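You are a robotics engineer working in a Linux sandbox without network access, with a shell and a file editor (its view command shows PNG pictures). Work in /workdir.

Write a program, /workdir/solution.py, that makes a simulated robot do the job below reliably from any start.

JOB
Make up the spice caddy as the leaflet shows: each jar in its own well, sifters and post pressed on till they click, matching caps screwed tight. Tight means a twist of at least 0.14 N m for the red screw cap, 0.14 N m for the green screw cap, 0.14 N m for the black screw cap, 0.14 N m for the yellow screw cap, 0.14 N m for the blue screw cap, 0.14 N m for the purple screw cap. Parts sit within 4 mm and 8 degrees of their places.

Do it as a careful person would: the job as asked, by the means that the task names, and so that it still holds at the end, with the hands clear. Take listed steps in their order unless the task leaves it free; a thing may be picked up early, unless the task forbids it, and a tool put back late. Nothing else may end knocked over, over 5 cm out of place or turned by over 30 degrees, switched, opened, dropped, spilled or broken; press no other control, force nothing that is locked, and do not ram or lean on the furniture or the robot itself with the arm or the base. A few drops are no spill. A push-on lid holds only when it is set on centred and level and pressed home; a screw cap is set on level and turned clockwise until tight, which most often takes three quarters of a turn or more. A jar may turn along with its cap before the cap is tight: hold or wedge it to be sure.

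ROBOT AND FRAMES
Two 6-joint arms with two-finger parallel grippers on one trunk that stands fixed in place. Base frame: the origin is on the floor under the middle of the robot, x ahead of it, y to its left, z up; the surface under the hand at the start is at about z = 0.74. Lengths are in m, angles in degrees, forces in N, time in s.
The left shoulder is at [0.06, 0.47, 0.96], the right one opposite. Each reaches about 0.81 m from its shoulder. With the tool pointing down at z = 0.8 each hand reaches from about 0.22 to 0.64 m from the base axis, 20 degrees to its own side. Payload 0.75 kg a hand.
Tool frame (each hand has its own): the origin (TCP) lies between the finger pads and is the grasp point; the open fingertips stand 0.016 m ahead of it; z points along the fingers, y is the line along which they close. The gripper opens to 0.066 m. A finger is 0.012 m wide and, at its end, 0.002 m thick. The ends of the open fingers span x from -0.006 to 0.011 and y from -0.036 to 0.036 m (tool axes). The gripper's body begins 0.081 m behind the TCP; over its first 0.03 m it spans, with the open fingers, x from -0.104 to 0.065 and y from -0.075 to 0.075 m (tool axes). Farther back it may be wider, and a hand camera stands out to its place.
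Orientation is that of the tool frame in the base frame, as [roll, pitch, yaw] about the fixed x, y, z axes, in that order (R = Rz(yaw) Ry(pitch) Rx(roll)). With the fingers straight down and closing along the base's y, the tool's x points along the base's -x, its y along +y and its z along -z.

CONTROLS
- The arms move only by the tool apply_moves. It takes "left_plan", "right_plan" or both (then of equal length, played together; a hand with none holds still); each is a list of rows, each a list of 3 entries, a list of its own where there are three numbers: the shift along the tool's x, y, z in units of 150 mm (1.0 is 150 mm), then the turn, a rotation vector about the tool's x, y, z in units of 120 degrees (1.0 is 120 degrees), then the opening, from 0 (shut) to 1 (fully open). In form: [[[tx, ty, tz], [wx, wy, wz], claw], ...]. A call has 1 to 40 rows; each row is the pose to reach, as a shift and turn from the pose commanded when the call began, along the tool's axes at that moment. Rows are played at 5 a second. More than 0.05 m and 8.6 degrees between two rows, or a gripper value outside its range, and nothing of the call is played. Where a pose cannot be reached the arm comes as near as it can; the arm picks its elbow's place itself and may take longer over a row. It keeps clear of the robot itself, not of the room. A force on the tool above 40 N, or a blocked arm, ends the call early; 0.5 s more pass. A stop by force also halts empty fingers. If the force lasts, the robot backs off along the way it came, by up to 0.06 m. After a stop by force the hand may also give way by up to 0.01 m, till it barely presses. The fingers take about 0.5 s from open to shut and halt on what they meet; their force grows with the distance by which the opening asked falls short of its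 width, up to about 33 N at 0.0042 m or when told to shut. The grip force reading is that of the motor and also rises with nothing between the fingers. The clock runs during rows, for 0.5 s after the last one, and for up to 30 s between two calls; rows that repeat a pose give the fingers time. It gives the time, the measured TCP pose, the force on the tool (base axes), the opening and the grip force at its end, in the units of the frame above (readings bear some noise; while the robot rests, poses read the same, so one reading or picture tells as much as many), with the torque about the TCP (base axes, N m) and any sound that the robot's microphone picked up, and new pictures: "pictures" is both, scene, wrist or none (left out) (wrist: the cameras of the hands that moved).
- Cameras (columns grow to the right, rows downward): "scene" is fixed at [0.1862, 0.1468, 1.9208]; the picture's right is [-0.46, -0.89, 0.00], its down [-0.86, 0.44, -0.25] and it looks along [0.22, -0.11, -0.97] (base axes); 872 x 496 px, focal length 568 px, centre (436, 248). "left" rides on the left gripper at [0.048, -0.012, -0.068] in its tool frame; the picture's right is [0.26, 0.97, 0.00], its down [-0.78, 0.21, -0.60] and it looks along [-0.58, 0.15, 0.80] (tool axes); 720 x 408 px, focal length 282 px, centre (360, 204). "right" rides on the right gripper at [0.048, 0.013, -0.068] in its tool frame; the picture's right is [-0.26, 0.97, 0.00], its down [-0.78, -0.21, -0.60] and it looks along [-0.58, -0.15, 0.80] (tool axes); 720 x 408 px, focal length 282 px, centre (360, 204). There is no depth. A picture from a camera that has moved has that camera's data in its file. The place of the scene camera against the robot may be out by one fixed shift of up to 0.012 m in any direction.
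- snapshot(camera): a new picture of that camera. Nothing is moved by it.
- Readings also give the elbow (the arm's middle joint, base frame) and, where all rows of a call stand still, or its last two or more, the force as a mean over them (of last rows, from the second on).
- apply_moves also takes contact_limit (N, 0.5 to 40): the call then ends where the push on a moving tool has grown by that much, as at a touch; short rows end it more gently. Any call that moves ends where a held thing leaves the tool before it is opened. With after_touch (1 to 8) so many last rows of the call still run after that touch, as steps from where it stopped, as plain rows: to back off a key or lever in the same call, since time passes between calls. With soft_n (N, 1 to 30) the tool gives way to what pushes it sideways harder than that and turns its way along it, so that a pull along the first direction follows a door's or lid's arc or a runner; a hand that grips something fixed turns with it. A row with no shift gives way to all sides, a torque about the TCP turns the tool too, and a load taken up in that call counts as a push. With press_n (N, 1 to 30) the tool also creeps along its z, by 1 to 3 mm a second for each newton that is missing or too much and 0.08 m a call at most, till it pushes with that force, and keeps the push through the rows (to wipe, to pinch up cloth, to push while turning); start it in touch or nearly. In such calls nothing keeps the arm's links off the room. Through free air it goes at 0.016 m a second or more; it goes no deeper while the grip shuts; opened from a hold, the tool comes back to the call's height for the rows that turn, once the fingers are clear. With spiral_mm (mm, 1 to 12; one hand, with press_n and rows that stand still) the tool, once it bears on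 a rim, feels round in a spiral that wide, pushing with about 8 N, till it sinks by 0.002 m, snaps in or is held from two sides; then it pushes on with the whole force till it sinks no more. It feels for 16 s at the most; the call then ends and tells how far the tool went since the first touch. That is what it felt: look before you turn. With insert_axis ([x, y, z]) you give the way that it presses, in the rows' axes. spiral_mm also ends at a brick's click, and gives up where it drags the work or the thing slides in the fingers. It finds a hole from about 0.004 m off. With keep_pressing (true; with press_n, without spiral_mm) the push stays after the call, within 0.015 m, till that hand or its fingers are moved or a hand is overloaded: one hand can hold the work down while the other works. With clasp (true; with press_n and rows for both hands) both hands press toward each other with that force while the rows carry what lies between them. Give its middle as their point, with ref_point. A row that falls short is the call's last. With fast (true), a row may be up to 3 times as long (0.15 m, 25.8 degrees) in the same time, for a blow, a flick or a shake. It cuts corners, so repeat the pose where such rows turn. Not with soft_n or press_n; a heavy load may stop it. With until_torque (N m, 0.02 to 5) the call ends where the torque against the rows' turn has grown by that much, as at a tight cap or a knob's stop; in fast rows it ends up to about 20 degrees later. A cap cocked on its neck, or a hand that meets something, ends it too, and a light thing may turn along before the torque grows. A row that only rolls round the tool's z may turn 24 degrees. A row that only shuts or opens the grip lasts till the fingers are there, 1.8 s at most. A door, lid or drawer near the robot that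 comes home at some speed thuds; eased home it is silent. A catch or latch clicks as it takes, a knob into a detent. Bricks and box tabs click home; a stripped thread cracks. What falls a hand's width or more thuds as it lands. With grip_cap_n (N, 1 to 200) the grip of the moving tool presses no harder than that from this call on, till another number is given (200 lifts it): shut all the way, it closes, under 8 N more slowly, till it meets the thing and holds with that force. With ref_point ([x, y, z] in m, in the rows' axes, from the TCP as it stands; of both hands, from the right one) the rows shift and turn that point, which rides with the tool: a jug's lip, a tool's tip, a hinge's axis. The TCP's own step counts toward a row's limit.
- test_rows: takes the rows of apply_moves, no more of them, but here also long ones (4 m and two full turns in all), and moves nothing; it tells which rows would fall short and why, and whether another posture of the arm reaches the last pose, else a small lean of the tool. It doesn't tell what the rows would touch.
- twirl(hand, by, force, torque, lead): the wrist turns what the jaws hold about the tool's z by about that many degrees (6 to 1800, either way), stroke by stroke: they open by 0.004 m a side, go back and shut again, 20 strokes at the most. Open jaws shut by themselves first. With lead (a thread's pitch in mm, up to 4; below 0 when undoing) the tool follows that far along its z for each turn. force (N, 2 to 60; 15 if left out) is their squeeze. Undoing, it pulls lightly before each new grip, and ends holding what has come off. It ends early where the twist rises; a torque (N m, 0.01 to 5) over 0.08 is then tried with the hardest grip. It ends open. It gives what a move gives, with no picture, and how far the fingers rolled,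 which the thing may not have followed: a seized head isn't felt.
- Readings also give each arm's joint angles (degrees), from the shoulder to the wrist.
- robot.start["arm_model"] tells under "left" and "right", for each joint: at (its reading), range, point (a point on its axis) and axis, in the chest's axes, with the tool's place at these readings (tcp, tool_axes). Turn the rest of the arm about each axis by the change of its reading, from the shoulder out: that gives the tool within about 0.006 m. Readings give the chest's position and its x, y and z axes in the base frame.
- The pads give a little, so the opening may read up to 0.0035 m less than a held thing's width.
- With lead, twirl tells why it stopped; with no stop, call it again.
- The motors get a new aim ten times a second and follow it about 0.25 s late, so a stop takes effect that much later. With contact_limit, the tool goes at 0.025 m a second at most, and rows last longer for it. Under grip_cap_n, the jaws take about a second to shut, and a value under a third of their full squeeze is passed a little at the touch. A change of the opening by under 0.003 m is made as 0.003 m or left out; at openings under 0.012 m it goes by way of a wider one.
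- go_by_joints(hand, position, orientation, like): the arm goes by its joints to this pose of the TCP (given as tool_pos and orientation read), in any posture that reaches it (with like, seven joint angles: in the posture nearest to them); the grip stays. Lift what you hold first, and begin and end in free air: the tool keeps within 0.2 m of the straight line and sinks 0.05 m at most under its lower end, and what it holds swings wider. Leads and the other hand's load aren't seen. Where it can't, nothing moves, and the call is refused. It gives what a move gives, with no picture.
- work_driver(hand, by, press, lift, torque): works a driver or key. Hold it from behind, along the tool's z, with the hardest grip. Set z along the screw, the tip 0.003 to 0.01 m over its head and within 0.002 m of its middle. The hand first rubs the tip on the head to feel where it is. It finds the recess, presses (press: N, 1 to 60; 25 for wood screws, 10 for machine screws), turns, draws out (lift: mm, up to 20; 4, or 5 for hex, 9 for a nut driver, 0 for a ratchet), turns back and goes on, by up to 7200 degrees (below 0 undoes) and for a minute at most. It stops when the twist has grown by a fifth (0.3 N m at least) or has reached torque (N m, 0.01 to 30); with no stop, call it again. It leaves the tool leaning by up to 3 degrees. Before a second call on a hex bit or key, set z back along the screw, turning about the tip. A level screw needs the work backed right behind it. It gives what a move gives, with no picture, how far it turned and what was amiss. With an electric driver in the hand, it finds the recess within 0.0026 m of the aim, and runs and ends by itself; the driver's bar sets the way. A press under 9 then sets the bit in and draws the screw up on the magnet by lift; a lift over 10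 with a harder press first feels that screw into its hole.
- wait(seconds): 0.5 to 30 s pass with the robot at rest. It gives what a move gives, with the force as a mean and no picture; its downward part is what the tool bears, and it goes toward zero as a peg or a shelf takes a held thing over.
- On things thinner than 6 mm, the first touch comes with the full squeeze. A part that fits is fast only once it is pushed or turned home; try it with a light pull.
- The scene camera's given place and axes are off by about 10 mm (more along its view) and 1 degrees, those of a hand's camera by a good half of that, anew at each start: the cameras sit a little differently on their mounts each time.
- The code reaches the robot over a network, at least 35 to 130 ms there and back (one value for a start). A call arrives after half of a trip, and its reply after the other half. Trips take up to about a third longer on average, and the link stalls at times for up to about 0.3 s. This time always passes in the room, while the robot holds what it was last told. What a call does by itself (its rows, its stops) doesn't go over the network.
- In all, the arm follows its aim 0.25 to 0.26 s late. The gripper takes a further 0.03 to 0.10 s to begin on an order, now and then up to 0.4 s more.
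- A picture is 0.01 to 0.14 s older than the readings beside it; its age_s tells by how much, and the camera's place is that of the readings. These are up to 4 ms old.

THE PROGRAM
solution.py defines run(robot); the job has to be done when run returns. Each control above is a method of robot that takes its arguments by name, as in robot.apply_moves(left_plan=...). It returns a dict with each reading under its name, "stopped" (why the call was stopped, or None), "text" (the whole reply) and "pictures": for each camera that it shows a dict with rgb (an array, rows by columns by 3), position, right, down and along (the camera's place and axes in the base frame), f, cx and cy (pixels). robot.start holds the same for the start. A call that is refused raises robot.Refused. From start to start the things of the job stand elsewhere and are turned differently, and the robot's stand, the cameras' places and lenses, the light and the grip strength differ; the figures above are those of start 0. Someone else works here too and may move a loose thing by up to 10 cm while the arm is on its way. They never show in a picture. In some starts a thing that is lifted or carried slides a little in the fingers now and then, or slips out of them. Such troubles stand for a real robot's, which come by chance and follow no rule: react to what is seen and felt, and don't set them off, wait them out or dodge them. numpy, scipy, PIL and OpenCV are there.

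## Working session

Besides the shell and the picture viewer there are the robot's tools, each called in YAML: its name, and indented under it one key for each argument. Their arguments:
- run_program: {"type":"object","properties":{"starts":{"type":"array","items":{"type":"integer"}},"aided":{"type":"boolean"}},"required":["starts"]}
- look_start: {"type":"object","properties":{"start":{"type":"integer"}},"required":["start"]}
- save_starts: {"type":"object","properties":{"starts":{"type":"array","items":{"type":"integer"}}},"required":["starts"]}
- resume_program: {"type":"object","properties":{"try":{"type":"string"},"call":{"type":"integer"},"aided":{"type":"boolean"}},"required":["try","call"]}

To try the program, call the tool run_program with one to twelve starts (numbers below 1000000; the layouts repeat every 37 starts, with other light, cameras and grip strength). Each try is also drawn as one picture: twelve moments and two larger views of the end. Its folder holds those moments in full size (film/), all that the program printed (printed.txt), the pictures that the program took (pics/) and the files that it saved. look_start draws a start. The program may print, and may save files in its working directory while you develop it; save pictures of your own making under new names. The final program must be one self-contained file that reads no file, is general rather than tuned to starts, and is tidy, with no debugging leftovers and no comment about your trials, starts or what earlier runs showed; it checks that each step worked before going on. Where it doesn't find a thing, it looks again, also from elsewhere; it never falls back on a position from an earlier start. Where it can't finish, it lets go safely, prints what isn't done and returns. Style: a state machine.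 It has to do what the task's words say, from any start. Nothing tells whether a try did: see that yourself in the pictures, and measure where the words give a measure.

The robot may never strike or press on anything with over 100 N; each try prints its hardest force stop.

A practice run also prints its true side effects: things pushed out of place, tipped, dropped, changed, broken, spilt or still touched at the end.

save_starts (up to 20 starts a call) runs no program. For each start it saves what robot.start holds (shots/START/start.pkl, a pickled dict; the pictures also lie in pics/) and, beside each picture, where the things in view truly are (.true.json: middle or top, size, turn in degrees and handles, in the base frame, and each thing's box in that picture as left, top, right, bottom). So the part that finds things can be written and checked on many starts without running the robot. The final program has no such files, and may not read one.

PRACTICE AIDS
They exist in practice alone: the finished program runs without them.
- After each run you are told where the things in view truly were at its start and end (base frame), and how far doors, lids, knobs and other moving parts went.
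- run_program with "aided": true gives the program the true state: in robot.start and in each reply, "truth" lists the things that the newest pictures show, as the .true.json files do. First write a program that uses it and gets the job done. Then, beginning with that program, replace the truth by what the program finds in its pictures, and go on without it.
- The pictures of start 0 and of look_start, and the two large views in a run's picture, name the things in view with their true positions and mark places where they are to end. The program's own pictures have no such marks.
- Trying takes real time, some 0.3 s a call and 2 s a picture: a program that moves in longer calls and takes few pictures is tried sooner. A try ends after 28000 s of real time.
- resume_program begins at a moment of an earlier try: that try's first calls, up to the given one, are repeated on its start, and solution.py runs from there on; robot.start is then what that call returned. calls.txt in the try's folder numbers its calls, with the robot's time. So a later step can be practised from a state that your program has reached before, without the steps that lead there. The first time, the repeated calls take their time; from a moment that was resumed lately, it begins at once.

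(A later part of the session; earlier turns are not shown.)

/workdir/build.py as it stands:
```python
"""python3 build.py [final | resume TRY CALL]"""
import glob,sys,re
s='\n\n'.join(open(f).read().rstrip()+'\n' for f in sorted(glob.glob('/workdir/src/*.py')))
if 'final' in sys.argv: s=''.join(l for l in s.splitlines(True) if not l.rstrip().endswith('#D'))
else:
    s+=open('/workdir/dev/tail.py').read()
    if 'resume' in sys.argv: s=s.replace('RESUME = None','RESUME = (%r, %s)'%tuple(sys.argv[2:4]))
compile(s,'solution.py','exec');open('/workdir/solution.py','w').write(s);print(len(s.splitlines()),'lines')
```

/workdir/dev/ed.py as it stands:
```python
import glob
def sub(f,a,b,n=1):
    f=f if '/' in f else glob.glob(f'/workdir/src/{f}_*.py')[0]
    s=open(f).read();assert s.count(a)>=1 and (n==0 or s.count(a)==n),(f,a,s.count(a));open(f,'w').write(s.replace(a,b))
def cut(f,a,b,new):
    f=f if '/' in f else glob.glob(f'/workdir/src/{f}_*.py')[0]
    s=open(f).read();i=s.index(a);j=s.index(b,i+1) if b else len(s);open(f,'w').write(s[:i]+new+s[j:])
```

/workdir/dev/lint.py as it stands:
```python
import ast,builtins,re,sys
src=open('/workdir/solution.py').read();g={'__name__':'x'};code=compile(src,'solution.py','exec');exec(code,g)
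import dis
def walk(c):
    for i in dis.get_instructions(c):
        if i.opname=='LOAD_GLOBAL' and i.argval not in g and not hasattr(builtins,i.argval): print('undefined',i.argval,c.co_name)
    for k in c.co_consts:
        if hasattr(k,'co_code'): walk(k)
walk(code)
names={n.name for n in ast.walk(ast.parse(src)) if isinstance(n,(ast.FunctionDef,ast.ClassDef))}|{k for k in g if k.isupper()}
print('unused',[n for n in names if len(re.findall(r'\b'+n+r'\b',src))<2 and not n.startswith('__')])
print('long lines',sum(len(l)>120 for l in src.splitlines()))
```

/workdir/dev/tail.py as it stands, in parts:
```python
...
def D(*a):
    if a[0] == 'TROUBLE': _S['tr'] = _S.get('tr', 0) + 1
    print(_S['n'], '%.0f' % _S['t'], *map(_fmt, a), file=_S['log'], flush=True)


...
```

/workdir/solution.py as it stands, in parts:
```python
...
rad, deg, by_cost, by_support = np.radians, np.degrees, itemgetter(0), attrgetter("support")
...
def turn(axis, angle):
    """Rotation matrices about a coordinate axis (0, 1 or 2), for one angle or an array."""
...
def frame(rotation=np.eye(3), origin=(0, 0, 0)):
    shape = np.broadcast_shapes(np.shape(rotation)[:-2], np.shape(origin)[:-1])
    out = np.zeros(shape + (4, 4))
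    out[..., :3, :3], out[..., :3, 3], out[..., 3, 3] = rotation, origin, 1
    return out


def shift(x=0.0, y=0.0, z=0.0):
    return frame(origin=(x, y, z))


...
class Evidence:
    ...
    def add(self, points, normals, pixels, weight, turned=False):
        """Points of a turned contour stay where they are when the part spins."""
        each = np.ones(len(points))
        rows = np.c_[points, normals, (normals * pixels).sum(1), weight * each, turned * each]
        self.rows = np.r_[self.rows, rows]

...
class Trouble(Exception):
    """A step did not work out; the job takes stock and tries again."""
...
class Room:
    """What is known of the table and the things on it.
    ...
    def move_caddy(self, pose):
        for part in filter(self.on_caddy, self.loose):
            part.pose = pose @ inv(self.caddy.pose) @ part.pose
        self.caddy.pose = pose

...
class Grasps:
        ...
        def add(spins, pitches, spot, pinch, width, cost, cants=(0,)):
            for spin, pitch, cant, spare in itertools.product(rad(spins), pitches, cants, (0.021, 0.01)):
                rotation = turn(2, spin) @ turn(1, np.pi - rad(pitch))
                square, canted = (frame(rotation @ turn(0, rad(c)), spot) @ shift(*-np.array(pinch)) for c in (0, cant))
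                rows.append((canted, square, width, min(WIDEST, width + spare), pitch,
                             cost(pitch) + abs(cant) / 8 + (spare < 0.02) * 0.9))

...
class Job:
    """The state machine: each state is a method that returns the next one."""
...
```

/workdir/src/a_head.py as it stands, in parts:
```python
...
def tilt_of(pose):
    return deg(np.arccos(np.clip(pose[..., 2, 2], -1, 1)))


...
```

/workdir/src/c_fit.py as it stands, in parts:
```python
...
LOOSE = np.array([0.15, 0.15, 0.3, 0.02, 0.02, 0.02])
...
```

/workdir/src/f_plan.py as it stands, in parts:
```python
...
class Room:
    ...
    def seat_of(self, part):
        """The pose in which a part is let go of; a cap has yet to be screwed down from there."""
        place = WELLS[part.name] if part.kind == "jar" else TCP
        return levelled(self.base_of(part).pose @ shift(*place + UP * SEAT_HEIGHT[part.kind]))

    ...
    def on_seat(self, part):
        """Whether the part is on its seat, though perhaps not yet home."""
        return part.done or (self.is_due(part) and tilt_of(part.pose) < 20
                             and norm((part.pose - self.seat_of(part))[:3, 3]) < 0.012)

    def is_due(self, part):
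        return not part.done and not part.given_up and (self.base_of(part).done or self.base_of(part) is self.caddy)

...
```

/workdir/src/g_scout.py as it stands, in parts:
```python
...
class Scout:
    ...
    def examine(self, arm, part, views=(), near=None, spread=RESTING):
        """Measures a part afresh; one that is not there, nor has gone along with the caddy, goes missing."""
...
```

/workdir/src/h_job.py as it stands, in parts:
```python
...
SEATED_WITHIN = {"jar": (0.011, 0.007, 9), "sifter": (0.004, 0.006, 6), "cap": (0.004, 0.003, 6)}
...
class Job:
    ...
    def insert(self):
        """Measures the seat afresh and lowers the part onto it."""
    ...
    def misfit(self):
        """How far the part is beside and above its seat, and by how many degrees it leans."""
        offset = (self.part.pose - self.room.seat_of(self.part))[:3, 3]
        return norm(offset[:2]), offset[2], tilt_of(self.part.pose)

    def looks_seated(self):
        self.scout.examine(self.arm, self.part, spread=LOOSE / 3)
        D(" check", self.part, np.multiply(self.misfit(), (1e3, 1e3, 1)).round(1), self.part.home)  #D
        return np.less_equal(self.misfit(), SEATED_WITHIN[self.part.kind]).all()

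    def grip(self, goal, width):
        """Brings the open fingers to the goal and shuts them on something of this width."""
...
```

```bash
cd /workdir && cat dev/tail.py; python3 - <<'E'
import sys; sys.path.insert(0,'dev')
from ed import sub, cut
sub('h','"cap": (0.004, 0.003, 6)}','"cap": (0.008, 0.003, 6)}')
sub('h','''        if not any(self.looks_seated() for _ in range(2)):
''','''        if not any(np.less_equal(self.misfit(), SEATED_WITHIN[part.kind]).all() for _ in range(2)):
''')
sub('h','''        self.scout.examine(self.arm, cap, spread=LOOSE / 3)
        _, high, tilt = self.misfit()
        D(" screwed", cap, "aside %.1f high %.1f tilt %.1f" % (_ * 1e3, high * 1e3, tilt))  #D
''','''        _, high, tilt = self.misfit()
''')
cut('h','    def misfit(self):','    def grip(self','''    def misfit(self):
        """Measures how far the part is beside and above its seat, and by how many degrees it leans.

        Where it is beside the seat, the caddy may have shifted and is measured as well.
        """
        part, room = self.part, self.room
        self.scout.examine(self.arm, part, spread=LOOSE / 3)
        seen = part.pose
        if norm((seen - room.seat_of(part))[:2, 3]) > SEATED_WITHIN[part.kind][0]:
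            D(" beside", part, ((seen - room.seat_of(part))[:3, 3] * 1e3).round(1))  #D
            self.scout.examine(self.arm, room.caddy)
            part.pose = seen
            for fitted in filter(attrgetter("done"), room.loose):
                fitted.pose = room.seat_of(fitted)
        offset = (seen - room.seat_of(part))[:3, 3]
        D(" misfit", part, (offset * 1e3).round(1), round(tilt_of(seen), 1), part.home)  #D
        return norm(offset[:2]), offset[2], tilt_of(seen)

''')
cut('f','    def on_seat(self, part):','    def is_due','''    def on_seat(self, part):
        """Whether the part is on its seat, though perhaps not yet home.

        A cap is given more room for doubt: once it has been turned, its jar would come up with it.
        """
        doubt = 0.035 if part.kind == "cap" else 0.012
        return part.done or (self.is_due(part) and tilt_of(part.pose) < 20
                             and norm((part.pose - self.seat_of(part))[:3, 3]) < doubt)

''')
E
diff -r src_bak_045 src
```

```text
# ======== development harness (not part of the final program)
import pickle as _pk, time as _tm, traceback as _tb, resource as _rs
np.set_printoptions(suppress=True, linewidth=220)
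_S = dict(n=0, t=0, truth={}, log=None, cases=[], replies=[], room=None)
_COL = dict(zip(SPICES, 'purple blue yellow black green red'.split()))


def _true(kind, name, pose):
    key = {'caddy': 'spice caddy', 'jar': f'square {name.lower()} jar', 'sifter': 'sifter', 'post': 'post'}.get(kind) or _COL.get(name, '') + ' screw cap'
    c = carry(pose, UP * .029) if kind == 'caddy' else centre_of(kind, pose)
    ts = [t for t in _S['truth'] if key in t['name']]
    if not ts: return ''
    t = min(ts, key=lambda t: norm(t['centre'] - c))
    return ' err%s tt%d' % (((c - t['centre']) * 1e3).round().astype(int), t['tilt'])


def _fmt(a):
    if isinstance(a, Fit):
        return 'p%.1f/%.1f o%.2f/%d w%d %s t%.1f' % (a.prints, a.prints_due, a.outline, a.edges_due, a.witnesses, centre_of(a.kind, a.pose).round(4), tilt_of(a.pose)) + _true(a.kind, a.name, a.pose) + ' #%d' % getattr(a, 'case', -1)
    if isinstance(a, Room):
        return '\n' + '\n'.join(f'      {p} {p.centre.round(3)} t{tilt_of(p.pose):.0f}' + _true(p.kind, p.name, p.pose) for p in a.things() if p.kind != 'leaflet')
    return str(a)


def D(*a):
    if a[0] == 'TROUBLE': _S['tr'] = _S.get('tr', 0) + 1
    print(_S['n'], '%.0f' % _S['t'], *map(_fmt, a), file=_S['log'], flush=True)


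_vinit = View.__init__
def _vi(s, arm, picture):
    _vinit(s, arm, picture); s.n = _S['n']
View.__init__ = _vi
_bf = best_fit
def best_fit(views, part, priors, reach, spread, axes=None):
    f = _bf(views, part, priors, reach, spread, axes); f.case = len(_S['cases'])
    _S['cases'].append(dict(kind=part.kind, name=part.name, priors=np.array(priors), reach=reach, spread=spread, axes=axes, pose=f.pose,
                            views=[(v.n, v.arm.side, v.read, v.width, v.arm.errors, v.arm.given_mount, v.lens, cv2.imencode('.png', v.free)[1]) for v in views]))
    return f
_jinit = Job.__init__
def _ji(s, robot):
    _jinit(s, robot); _S['job'] = s
Job.__init__ = _ji


class _Rb:
    def __init__(s, r): s.r, s.start, s.Refused = r, r.start, r.Refused
    def apply_moves(s, **k):
        if _tm.time() - _T0 > LIMIT or _S['n'] > STOP or _S.get('tr', 0) > 20: raise TimeoutError('dev limit')
        r = s.r.apply_moves(**k); _S['n'] += 1; _S['t'] = r['time']
        if r.get('truth'): _S['truth'] = r['truth']
        _S['replies'].append({a: b for a, b in r.items() if a not in ('pictures', 'text')})
        if r.get('heard') or r['stopped']: D('   !!', r.get('heard'), r['stopped'])
        return r


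def _dump():
    j = _S['job']; r = j.room
    _pk.dump(dict(cases=_S['cases'], replies=_S['replies'], rooms=_S.setdefault('rooms', [])), open('dump.pkl', 'wb'))


_choose = Job.choose
def choose(s):
    r = s.room
    _S.setdefault('rooms', []).append(dict(n=_S['n'], mapped=s.mapped, parts=[dict(vars(p)) for p in (r.caddy, r.leaflet, *r.loose)], edges=(r.front, r.wall), pads=[p.pose for p in r.pads], at_work=[a.side for a in s.scout.at_work],
                                           arms=[{k: v for k, v in vars(a).items() if k in ('errors', 'given_mount', 'aim', 'bias', 'read', 'claw')} for a in s.arms]))
    _dump()
    return _choose(s)
Job.choose = choose
_run = run
RESUME = None
_T0, LIMIT, STOP = _tm.time(), 5400, 3000


def _restore(s):
    d = [x for x in _pk.load(open(f'/workdir/runs/{RESUME[0]}/dump.pkl', 'rb'))['rooms'] if x['n'] == RESUME[1]][0]; r = s.room
    for p, v in zip((r.caddy, r.leaflet, *r.loose), d['parts']): vars(p).update(v)
    for a, v in zip(s.arms, d['arms']): vars(a).update(v)
    (r.front, r.wall), r.pads, s.mapped = d['edges'], [Part('pad', pose=p) for p in d['pads']], d['mapped']
    s.scout.at_work = {a for a in s.arms if a.side in d['at_work']}; _S['n'] = RESUME[1]


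def run(robot):
    _S['log'] = open('log.txt', 'w'); t0 = _tm.time(); rb = _Rb(robot)
    if RESUME:
        rb.start = dict(rb.start, pictures=_pk.load(open('/workdir/shots/0/start.pkl', 'rb'))['pictures'])
        def _jr(s, robot): _ji(s, robot); _restore(s)
        Job.__init__ = _jr
    try: _run(rb)
    except Exception:
        D(_tb.format_exc()); print(_tb.format_exc()[-100:])
    finally:
        D('END real %.0f cpu %.0f rss %.0f' % (_tm.time() - t0, _tm.process_time(), _rs.getrusage(0).ru_maxrss / 1e3)); _dump()
diff -r src_bak_045/f_plan.py src/f_plan.py
99c99,103
<         """Whether the part is on its seat, though perhaps not yet home."""
---
>         """Whether the part is on its seat, though perhaps not yet home.
> 
>         A cap is given more room for doubt: once it has been turned, its jar would come up with it.
>         """
>         doubt = 0.035 if part.kind == "cap" else 0.012
101c105
<                              and norm((part.pose - self.seat_of(part))[:3, 3]) < 0.012)
---
>                              and norm((part.pose - self.seat_of(part))[:3, 3]) < doubt)
diff -r src_bak_045/h_job.py src/h_job.py
5c5
< SEATED_WITHIN = {"jar": (0.011, 0.007, 9), "sifter": (0.004, 0.006, 6), "cap": (0.004, 0.003, 6)}
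---
> SEATED_WITHIN = {"jar": (0.011, 0.007, 9), "sifter": (0.004, 0.006, 6), "cap": (0.008, 0.003, 6)}
248c248
<         if not any(self.looks_seated() for _ in range(2)):
---
>         if not any(np.less_equal(self.misfit(), SEATED_WITHIN[part.kind]).all() for _ in range(2)):
303d302
<         self.scout.examine(self.arm, cap, spread=LOOSE / 3)
305d303
<         D(" screwed", cap, "aside %.1f high %.1f tilt %.1f" % (_ * 1e3, high * 1e3, tilt))  #D
447,454c445,460
<         """How far the part is beside and above its seat, and by how many degrees it leans."""
<         offset = (self.part.pose - self.room.seat_of(self.part))[:3, 3]
<         return norm(offset[:2]), offset[2], tilt_of(self.part.pose)
< 
<     def looks_seated(self):
<         self.scout.examine(self.arm, self.part, spread=LOOSE / 3)
<         D(" check", self.part, np.multiply(self.misfit(), (1e3, 1e3, 1)).round(1), self.part.home)  #D
<         return np.less_equal(self.misfit(), SEATED_WITHIN[self.part.kind]).all()
---
>         """Measures how far the part is beside and above its seat, and by how many degrees it leans.
> 
>         Where it is beside the seat, the caddy may have shifted and is measured as well.
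>         """
>         part, room = self.part, self.room
>         self.scout.examine(self.arm, part, spread=LOOSE / 3)
>         seen = part.pose
>         if norm((seen - room.seat_of(part))[:2, 3]) > SEATED_WITHIN[part.kind][0]:
>             D(" beside", part, ((seen - room.seat_of(part))[:3, 3] * 1e3).round(1))  #D
>             self.scout.examine(self.arm, room.caddy)
>             part.pose = seen
>             for fitted in filter(attrgetter("done"), room.loose):
>                 fitted.pose = room.seat_of(fitted)
>         offset = (seen - room.seat_of(part))[:3, 3]
>         D(" misfit", part, (offset * 1e3).round(1), round(tilt_of(seen), 1), part.home)  #D
>         return norm(offset[:2]), offset[2], tilt_of(seen)
```

```bash
cd /workdir && python3 build.py && cat >> solution.py <<'E'


_due = Room.is_due
Room.is_due = lambda s, p: _due(s, p) and p.name in ("ONION", "THYME")
_bt, _hit = Job.bears_twist, set()
def _bears(s):
    ok = _bt(s)
    if ok and s.part.name not in _hit:
        _hit.add(s.part.name)
        d = (0.004, -0.011) if len(_hit) == 1 else (-0.012, 0.017)
        c = s.room.caddy.pose
        s.room.move_caddy(shift(*d) @ c @ frame(turn(2, rad(3))))
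        D("INJECT", s.part, d)
        raise Trouble("injected shift")
    return ok
Job.bears_twist = _bears
_run2 = run
def run(robot):
    _run2(robot)
    raise SystemError("practice build, not a solution")
E
python3 -c "import ast;ast.parse(open('solution.py').read())"
```

```text
2674 lines
```

run_program:
  starts: [451,428]
  aided: true

```text
start 451: the program crashed; ended at 1060 s after 675 calls; force stops 0; side effects: none; picture: runs/046_start451/film.png
truly, at the start (base frame, m): spice caddy middle [0.555, 0.042, 0.769], turned -90.0 degrees; square paprika jar middle [0.53, 0.214, 0.792], turned 171.0 degrees; square thyme jar middle [0.519, 0.281, 0.802], turned -1.0 degrees; square pepper jar middle [0.708, 0.437, 0.792], turned -132.0 degrees; square mustard jar middle [0.554, 0.431, 0.802], turned -84.0 degrees; square salt jar middle [0.381, 0.409, 0.802], turned 24.0 degrees; square onion jar middle [0.427, 0.197, 0.762], turned -85.0 degrees; sifter middle [0.641, -0.353, 0.756], turned -67.0 degrees; red screw cap middle [0.634, -0.141, 0.753], turned 132.0 degrees; sifter middle [0.592, -0.489, 0.746], turned -85.0 degrees; green screw cap middle [0.498, -0.442, 0.753], turned 80.0 degrees; sifter middle [0.446, -0.207, 0.756], turned 0.0 degrees; black screw cap middle [0.716, -0.314, 0.753], turned -143.0 degrees; sifter middle [0.346, -0.124, 0.746], turned 127.0 degrees; yellow screw cap middle [0.546, -0.369, 0.763], turned -90.0 degrees; sifter middle [0.357, -0.009, 0.746], turned -65.0 degrees
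truly, at the end (base frame, m): spice caddy middle [0.401, 0.136, 0.769], turned -90.0 degrees; square paprika jar middle [0.576, 0.321, 0.802], turned 157.0 degrees; square thyme jar middle [0.355, 0.136, 0.802], turned 88.0 degrees; square pepper jar middle [0.708, 0.437, 0.792], turned -132.0 degrees; square mustard jar middle [0.554, 0.431, 0.802], turned -84.0 degrees; square salt jar middle [0.381, 0.409, 0.802], turned 24.0 degrees; square onion jar middle [0.448, 0.057, 0.802], turned 178.0 degrees; sifter middle [0.641, -0.353, 0.756], turned -67.0 degrees; red screw cap middle [0.634, -0.141, 0.753], turned 132.0 degrees; sifter middle [0.592, -0.489, 0.746], turned -85.0 degrees; green screw cap middle [0.355, 0.136, 0.847], turned 163.0 degrees; sifter middle [0.446, -0.207, 0.756], turned 0.0 degrees; black screw cap middle [0.716, -0.314, 0.753], turned -143.0 degrees; sifter middle [0.346, -0.124, 0.746], turned 127.0 degrees; yellow screw cap middle [0.546, -0.369, 0.763], turned -90.0 degrees; blue screw cap middle [0.516, -0.207, 0.763], turned 144.0 degrees
Setback with the onion cap: injected shift
Setback with the thyme cap: injected shift
Not done: the salt jar (an earlier step is open)
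Not done: the mustard jar (an earlier step is open)
Not done: the pepper jar (an earlier step is open)
Not done: the paprika jar (an earlier step is open)
Not done: the salt sifter (an earlier step is open)
Not done: the mustard sifter (an earlier step is open)
Not done: the pepper sifter (an earlier step is open)
Not done: the paprika sifter (an earlier step is open)
Not done: the salt cap (an earlier step is open)
Not done: the mustard cap (an earlier step is open)
Not done: the pepper cap (an earlier step is open)
Not done: the paprika cap (an earlier step is open)
Not done: the post (an earlier step is open)
Traceback (most recent call last):
  File "solution.py", line 2694, in run
    raise SystemError("practice build, not a solution")
SystemError: practice build, not a solution

start 428: the program crashed; ended at 960 s after 653 calls; force stops 0; side effects: none; picture: runs/046_start428/film.png
truly, at the start (base frame, m): spice caddy middle [0.505, 0.092, 0.769], turned -90.0 degrees; square paprika jar middle [0.313, 0.185, 0.792], turned 91.0 degrees; square thyme jar middle [0.524, 0.302, 0.792], turned -141.0 degrees; square pepper jar middle [0.701, 0.463, 0.762], turned -75.0 degrees; square mustard jar middle [0.504, 0.502, 0.802], turned -90.0 degrees; square salt jar middle [0.519, 0.375, 0.802], turned -117.0 degrees; square onion jar middle [0.38, 0.264, 0.792], turned 43.0 degrees; sifter middle [0.601, -0.247, 0.756], turned 165.0 degrees; red screw cap middle [0.678, -0.281, 0.753], turned 13.0 degrees; sifter middle [0.328, -0.434, 0.746], turned -137.0 degrees; green screw cap middle [0.339, -0.019, 0.753], turned 119.0 degrees; sifter middle [0.521, -0.085, 0.746], turned 123.0 degrees; black screw cap middle [0.621, -0.408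, 0.753], turned -32.0 degrees; sifter middle [0.468, -0.427, 0.746], turned -151.0 degrees; yellow screw cap middle [0.496, -0.319, 0.763], turned -90.0 degrees; sifter middle [0.298, -0.092, 0.746], turned 15.0 degrees
truly, at the end (base frame, m): spice caddy middle [0.444, 0.166, 0.769], turned -91.0 degrees; square paprika jar middle [0.407, 0.434, 0.802], turned 89.0 degrees; square thyme jar middle [0.398, 0.167, 0.802], turned 86.0 degrees; square pepper jar middle [0.701, 0.463, 0.762], turned -75.0 degrees; square mustard jar middle [0.504, 0.502, 0.802], turned -90.0 degrees; square salt jar middle [0.519, 0.375, 0.802], turned -117.0 degrees; square onion jar middle [0.489, 0.085, 0.802], turned 87.0 degrees; sifter middle [0.601, -0.247, 0.756], turned 165.0 degrees; red screw cap middle [0.678, -0.281, 0.753], turned 13.0 degrees; sifter middle [0.328, -0.434, 0.746], turned -137.0 degrees; green screw cap middle [0.398, 0.167, 0.847], turned -87.0 degrees; black screw cap middle [0.621, -0.408, 0.753], turned -32.0 degrees; yellow screw cap middle [0.496, -0.319, 0.763], turned -90.0 degrees; sifter middle [0.298, -0.092, 0.746], turned 15.0 degrees; blue screw cap middle [0.398, -0.19, 0.763], turned -51.0 degrees; sifter middle [0.414, -0.319, 0.756], turned -90.0 degrees
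Setback with the onion cap: the onion cap is not where it was
Setback with the onion cap: injected shift
Setback with the thyme cap: injected shift
Not done: the salt jar (an earlier step is open)
Not done: the mustard jar (an earlier step is open)
Not done: the pepper jar (an earlier step is open)
Not done: the paprika jar (an earlier step is open)
Not done: the salt sifter (an earlier step is open)
Not done: the mustard sifter (an earlier step is open)
Not done: the pepper sifter (an earlier step is open)
Not done: the paprika sifter (an earlier step is open)
Not done: the salt cap (an earlier step is open)
Not done: the mustard cap (an earlier step is open)
Not done: the pepper cap (an earlier step is open)
Not done: the paprika cap (an earlier step is open)
Not done: the post (an earlier step is open)
Traceback (most recent call last):
  File "solution.py", line 2694, in run
    raise SystemError("practice build, not a solution")
SystemError: practice build, not a solution
```

```bash
cd /workdir && python3 build.py final && python3 dev/lint.py; for s in 451 428; do echo == $s; grep -n "INJECT" -A26 runs/046_start$s/log.txt | grep -v "creep\|twist" | cut -c1-190; done
```

```text
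2553 lines
unused []
long lines 0
== 451
280:480 788 INJECT onion cap (0.004, -0.011)
281-480 788 TROUBLE onion cap injected shift 
282-480 788 STATE recover onion cap left
283-485 794 STATE choose onion cap left
284-485 794 STATE check onion cap left
285-489 800  update onion cap p2.0/2.0 o0.73/76 w2 [0.4458 0.0551 0.8473] t1.0 #85 moved [-8.2  8.5 -1.4]
286-489 800  beside onion cap [-10.   10.3  -5.6]
287-493 807  update caddy p7.0/7.5 o0.00/0 w2 [0.3995 0.1348 0.7584] t0.1 err[-2 -1  0] tt0 #86 moved [-4.3 11.1 -0.1]
288-493 807  misfit onion cap [-0.4  0.1 -4.6] 1.0 False
289-493 807 STATE reach_cap onion cap left
290-495 817 STATE screw onion cap left
291-498 819  update onion cap p1.0/1.0 o0.76/49 w1 [0.4461 0.0548 0.8471] t0.3 #87 moved [ 0.4 -0.6 -0.2]
293-505 826  grip 0.045
294-507 828    !! None stopped in row 2 (left hand): the torque grew by the amount asked; the commanded pose is now the measured one
303-519 839  update onion cap p0.9/1.0 o0.63/47 w1 [0.4457 0.055  0.847 ] t0.9 #89 moved [-0.4  0.1  0.1]
306-522 842  grip 0.045
--
367:626 997 INJECT thyme cap (-0.012, 0.017)
368-626 997 TROUBLE thyme cap injected shift 
369-626 997 STATE recover thyme cap left
370-631 1003 STATE choose thyme cap left
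371-631 1003 STATE check thyme cap left
372-635 1008  update thyme cap p2.0/2.0 o0.72/95 w2 [0.3532 0.135  0.8474] t3.7 err[-2 -1  0] tt0 #114 moved [ 11.3 -12.6  -1.4]
373-635 1008  beside thyme cap [ 11.6 -13.9  -5.3]
374-639 1017  update caddy p5.5/5.5 o0.00/0 w2 [0.3995 0.1349 0.7586] t0.2 err[-2 -1  0] tt0 #116 moved [ 12.1 -16.9   0.2]
375-639 1017  misfit thyme cap [-0.6  1.1 -4.7] 3.7 False
376-639 1017 STATE reach_cap thyme cap left
377-641 1023 STATE screw thyme cap left
378-644 1026  update thyme cap p1.0/1.0 o0.63/50 w1 [0.3534 0.1338 0.8473] t0.8 err[-2 -2  0] tt0 #117 moved [ 0.5 -2.1 -0.1]
380-650 1032  grip 0.0443
381-652 1034    !! None stopped in row 2 (left hand): the torque grew by the amount asked; the commanded pose is now the measured one
388-662 1043  update thyme cap p1.0/1.0 o0.54/47 w1 [0.3534 0.1336 0.8475] t1.9 err[-2 -2  0] tt0 #118 moved [ 0.  -0.5  0.3]
390-663 1045  grip 0.0443
393-670 1052 STATE check_cap thyme cap left
== 428
279:475 730 INJECT onion cap (0.004, -0.011)
280-475 730 TROUBLE onion cap injected shift 
281-475 730 STATE recover onion cap left
282-480 735 STATE choose onion cap left
283-480 735 STATE plan thyme cap left
284-480 735 plans thyme cap [(0.3, 'left', 0, True)]
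285-480 735 STATE approach thyme cap left
286-484 744  update thyme cap p2.0/2.0 o0.85/102 w2 [ 0.3366 -0.016   0.7531] t0.3 err[-2  3  0] tt0 #88 moved [-0.7 -0.3  0.1]
287-484 744 STATE take thyme cap left
289-490 750  grip 0.045
290-491 752 STATE deliver thyme cap left
291-492 752  hold thyme cap p0.5/0.5 o0.82/29 w1 [ 0.3359 -0.0148  0.7737] t2.8 err[-2  3  0] tt0 #90 slid [-0.6  3.1  3.6 -0.8 -0.2 -1.8] 0.045
292-492 752 STATE insert thyme cap left
293-496 758  update thyme sifter p1.0/1.0 o0.78/32 w1 [0.394  0.171  0.8521] t0.6 err[-4  3  1] tt0 #92 moved [-4.1 13.1  1.5]
294-498 761  update thyme sifter p1.0/1.0 o0.83/43 w1 [0.394  0.171  0.8523] t0.6 err[-4  3  1] tt0 #93 moved [ 0.  -0.1  0.2]
295-500 763  update thyme sifter p2.0/2.0 o0.79/72 w2 [0.3941 0.1712 0.8513] t1.1 err[-4  3  0] tt0 #94 moved [ 0.   0.2 -1. ]
296-502 765  hold thyme cap p0.5/0.5 o0.80/30 w1 [0.3948 0.1725 0.8866] t2.9 err[-3  4  0] tt3 #96 slid [-0.  -2.8 -5.6  0.5 -0.   0.2] 0.045
300-512 773 STATE release thyme cap left
301-516 777 STATE check thyme cap left
302-520 782  update thyme cap p2.0/2.0 o0.72/88 w2 [0.3947 0.1709 0.8513] t0.7 err[-3  4 -1] tt0 #97 moved [ 0.3 -0.4 -0. ]
303-520 782  misfit thyme cap [ 0.7 -0.2 -1. ] 0.7 False
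304-520 782 STATE reach_cap thyme cap left
305-521 785 STATE screw thyme cap left
--
320:545 825 INJECT thyme cap (-0.012, 0.017)
321-545 825 TROUBLE thyme cap injected shift 
322-545 825 STATE recover thyme cap left
323-550 829 STATE choose thyme cap left
324-550 829 berth [0.433 0.176] paprika jar
325-550 829 STATE plan paprika jar left
326-550 829 plans paprika jar [(10.1, 'right', 45, False), (3.2, 'left', 0, False)]
327-550 829 STATE approach paprika jar left
328-554 843  update paprika jar p0.8/1.0 o0.77/66 w2 [0.3101 0.1882 0.7912] t1.0 err[-3  3 -1] tt0 #100 moved [ 1.9 -0.3 -0.7]
329-555 844 STATE take paprika jar left
331-562 851  grip 0.0431
332-563 852 STATE deliver paprika jar left
333-564 853  hold paprika jar p1.0/1.0 o0.81/38 w1 [0.309  0.189  0.8154] t0.3 err[-3  3 -1] tt0 #101 slid [ 0.3  1.4  0.5 -0.8  0.2 -1.2] 0.0431
334-566 861  hold paprika jar p1.0/1.0 o0.81/38 w1 [0.3972 0.4372 0.8257] t1.4 err[-6  4  0] tt1 #103 slid [ 0.3 -0.   0.2  0.1 -0.  -0.1] 0.0431
335-566 861 STATE set_down paprika jar left
337-574 869  update paprika jar p0.0/0.0 o0.67/19 w1 [0.4001 0.4379 0.8027] t0.4 err[-7  4  1] tt0 #105 moved [-1.   0.3  0.7]
338-574 869 STATE choose paprika jar left
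339-574 869 STATE check thyme cap left
340-578 875  update thyme cap p2.0/2.0 o0.79/82 w2 [0.3947 0.171  0.8471] t0.6 err[-3  4  0] tt0 #107 moved [ 12.2 -14.   -2. ]
341-578 875  beside thyme cap [ 13.1 -14.4  -5.2]
342-582 882  update caddy p7.7/8.5 o0.00/0 w2 [0.4409 0.1703 0.7581] t0.2 err[-3  4  0] tt0 #109 moved [ 7.9 -6.  -0.2]
343-582 882  misfit thyme cap [-0.4  0.1 -4.7] 0.6 False
344-582 882 STATE reach_cap thyme cap left
345-583 886 STATE screw thyme cap left
346-586 889  update thyme cap p1.0/1.0 o0.63/50 w1 [0.3957 0.1701 0.8479] t1.9 err[-2  3  1] tt0 #110 moved [ 1.4 -1.2  0.8]
```

```bash
cd /workdir && cp solution.py src_final_047.py && grep -c "#D\|injected\|_S\[" solution.py; tail -12 solution.py; grep "STATE check_cap" -A3 runs/046_start4{51,28}/log.txt | grep "misfit\|TROUBLE" | cut -c1-150
```

```text
0
        return False


def run(robot):
    job = Job(robot)
    state = job.choose
    while state != job.finish:
        try:
            state = state()
        except job.faults as trouble:
            state = job.setback(trouble)
    job.finish()
runs/046_start451/log.txt-532 854  misfit onion cap [-0.3 -0.3 -5.4] 0.1 True
runs/046_start451/log.txt-674 1057  misfit thyme cap [-1.6 -0.5 -4.9] 2.7 True
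runs/046_start428/log.txt-614 917  misfit thyme cap [-0.3 -0.4 -4.5] 1.2 True
runs/046_start428/log.txt-652 956  misfit onion cap [-0.  -0.2 -5. ] 0.5 True
```

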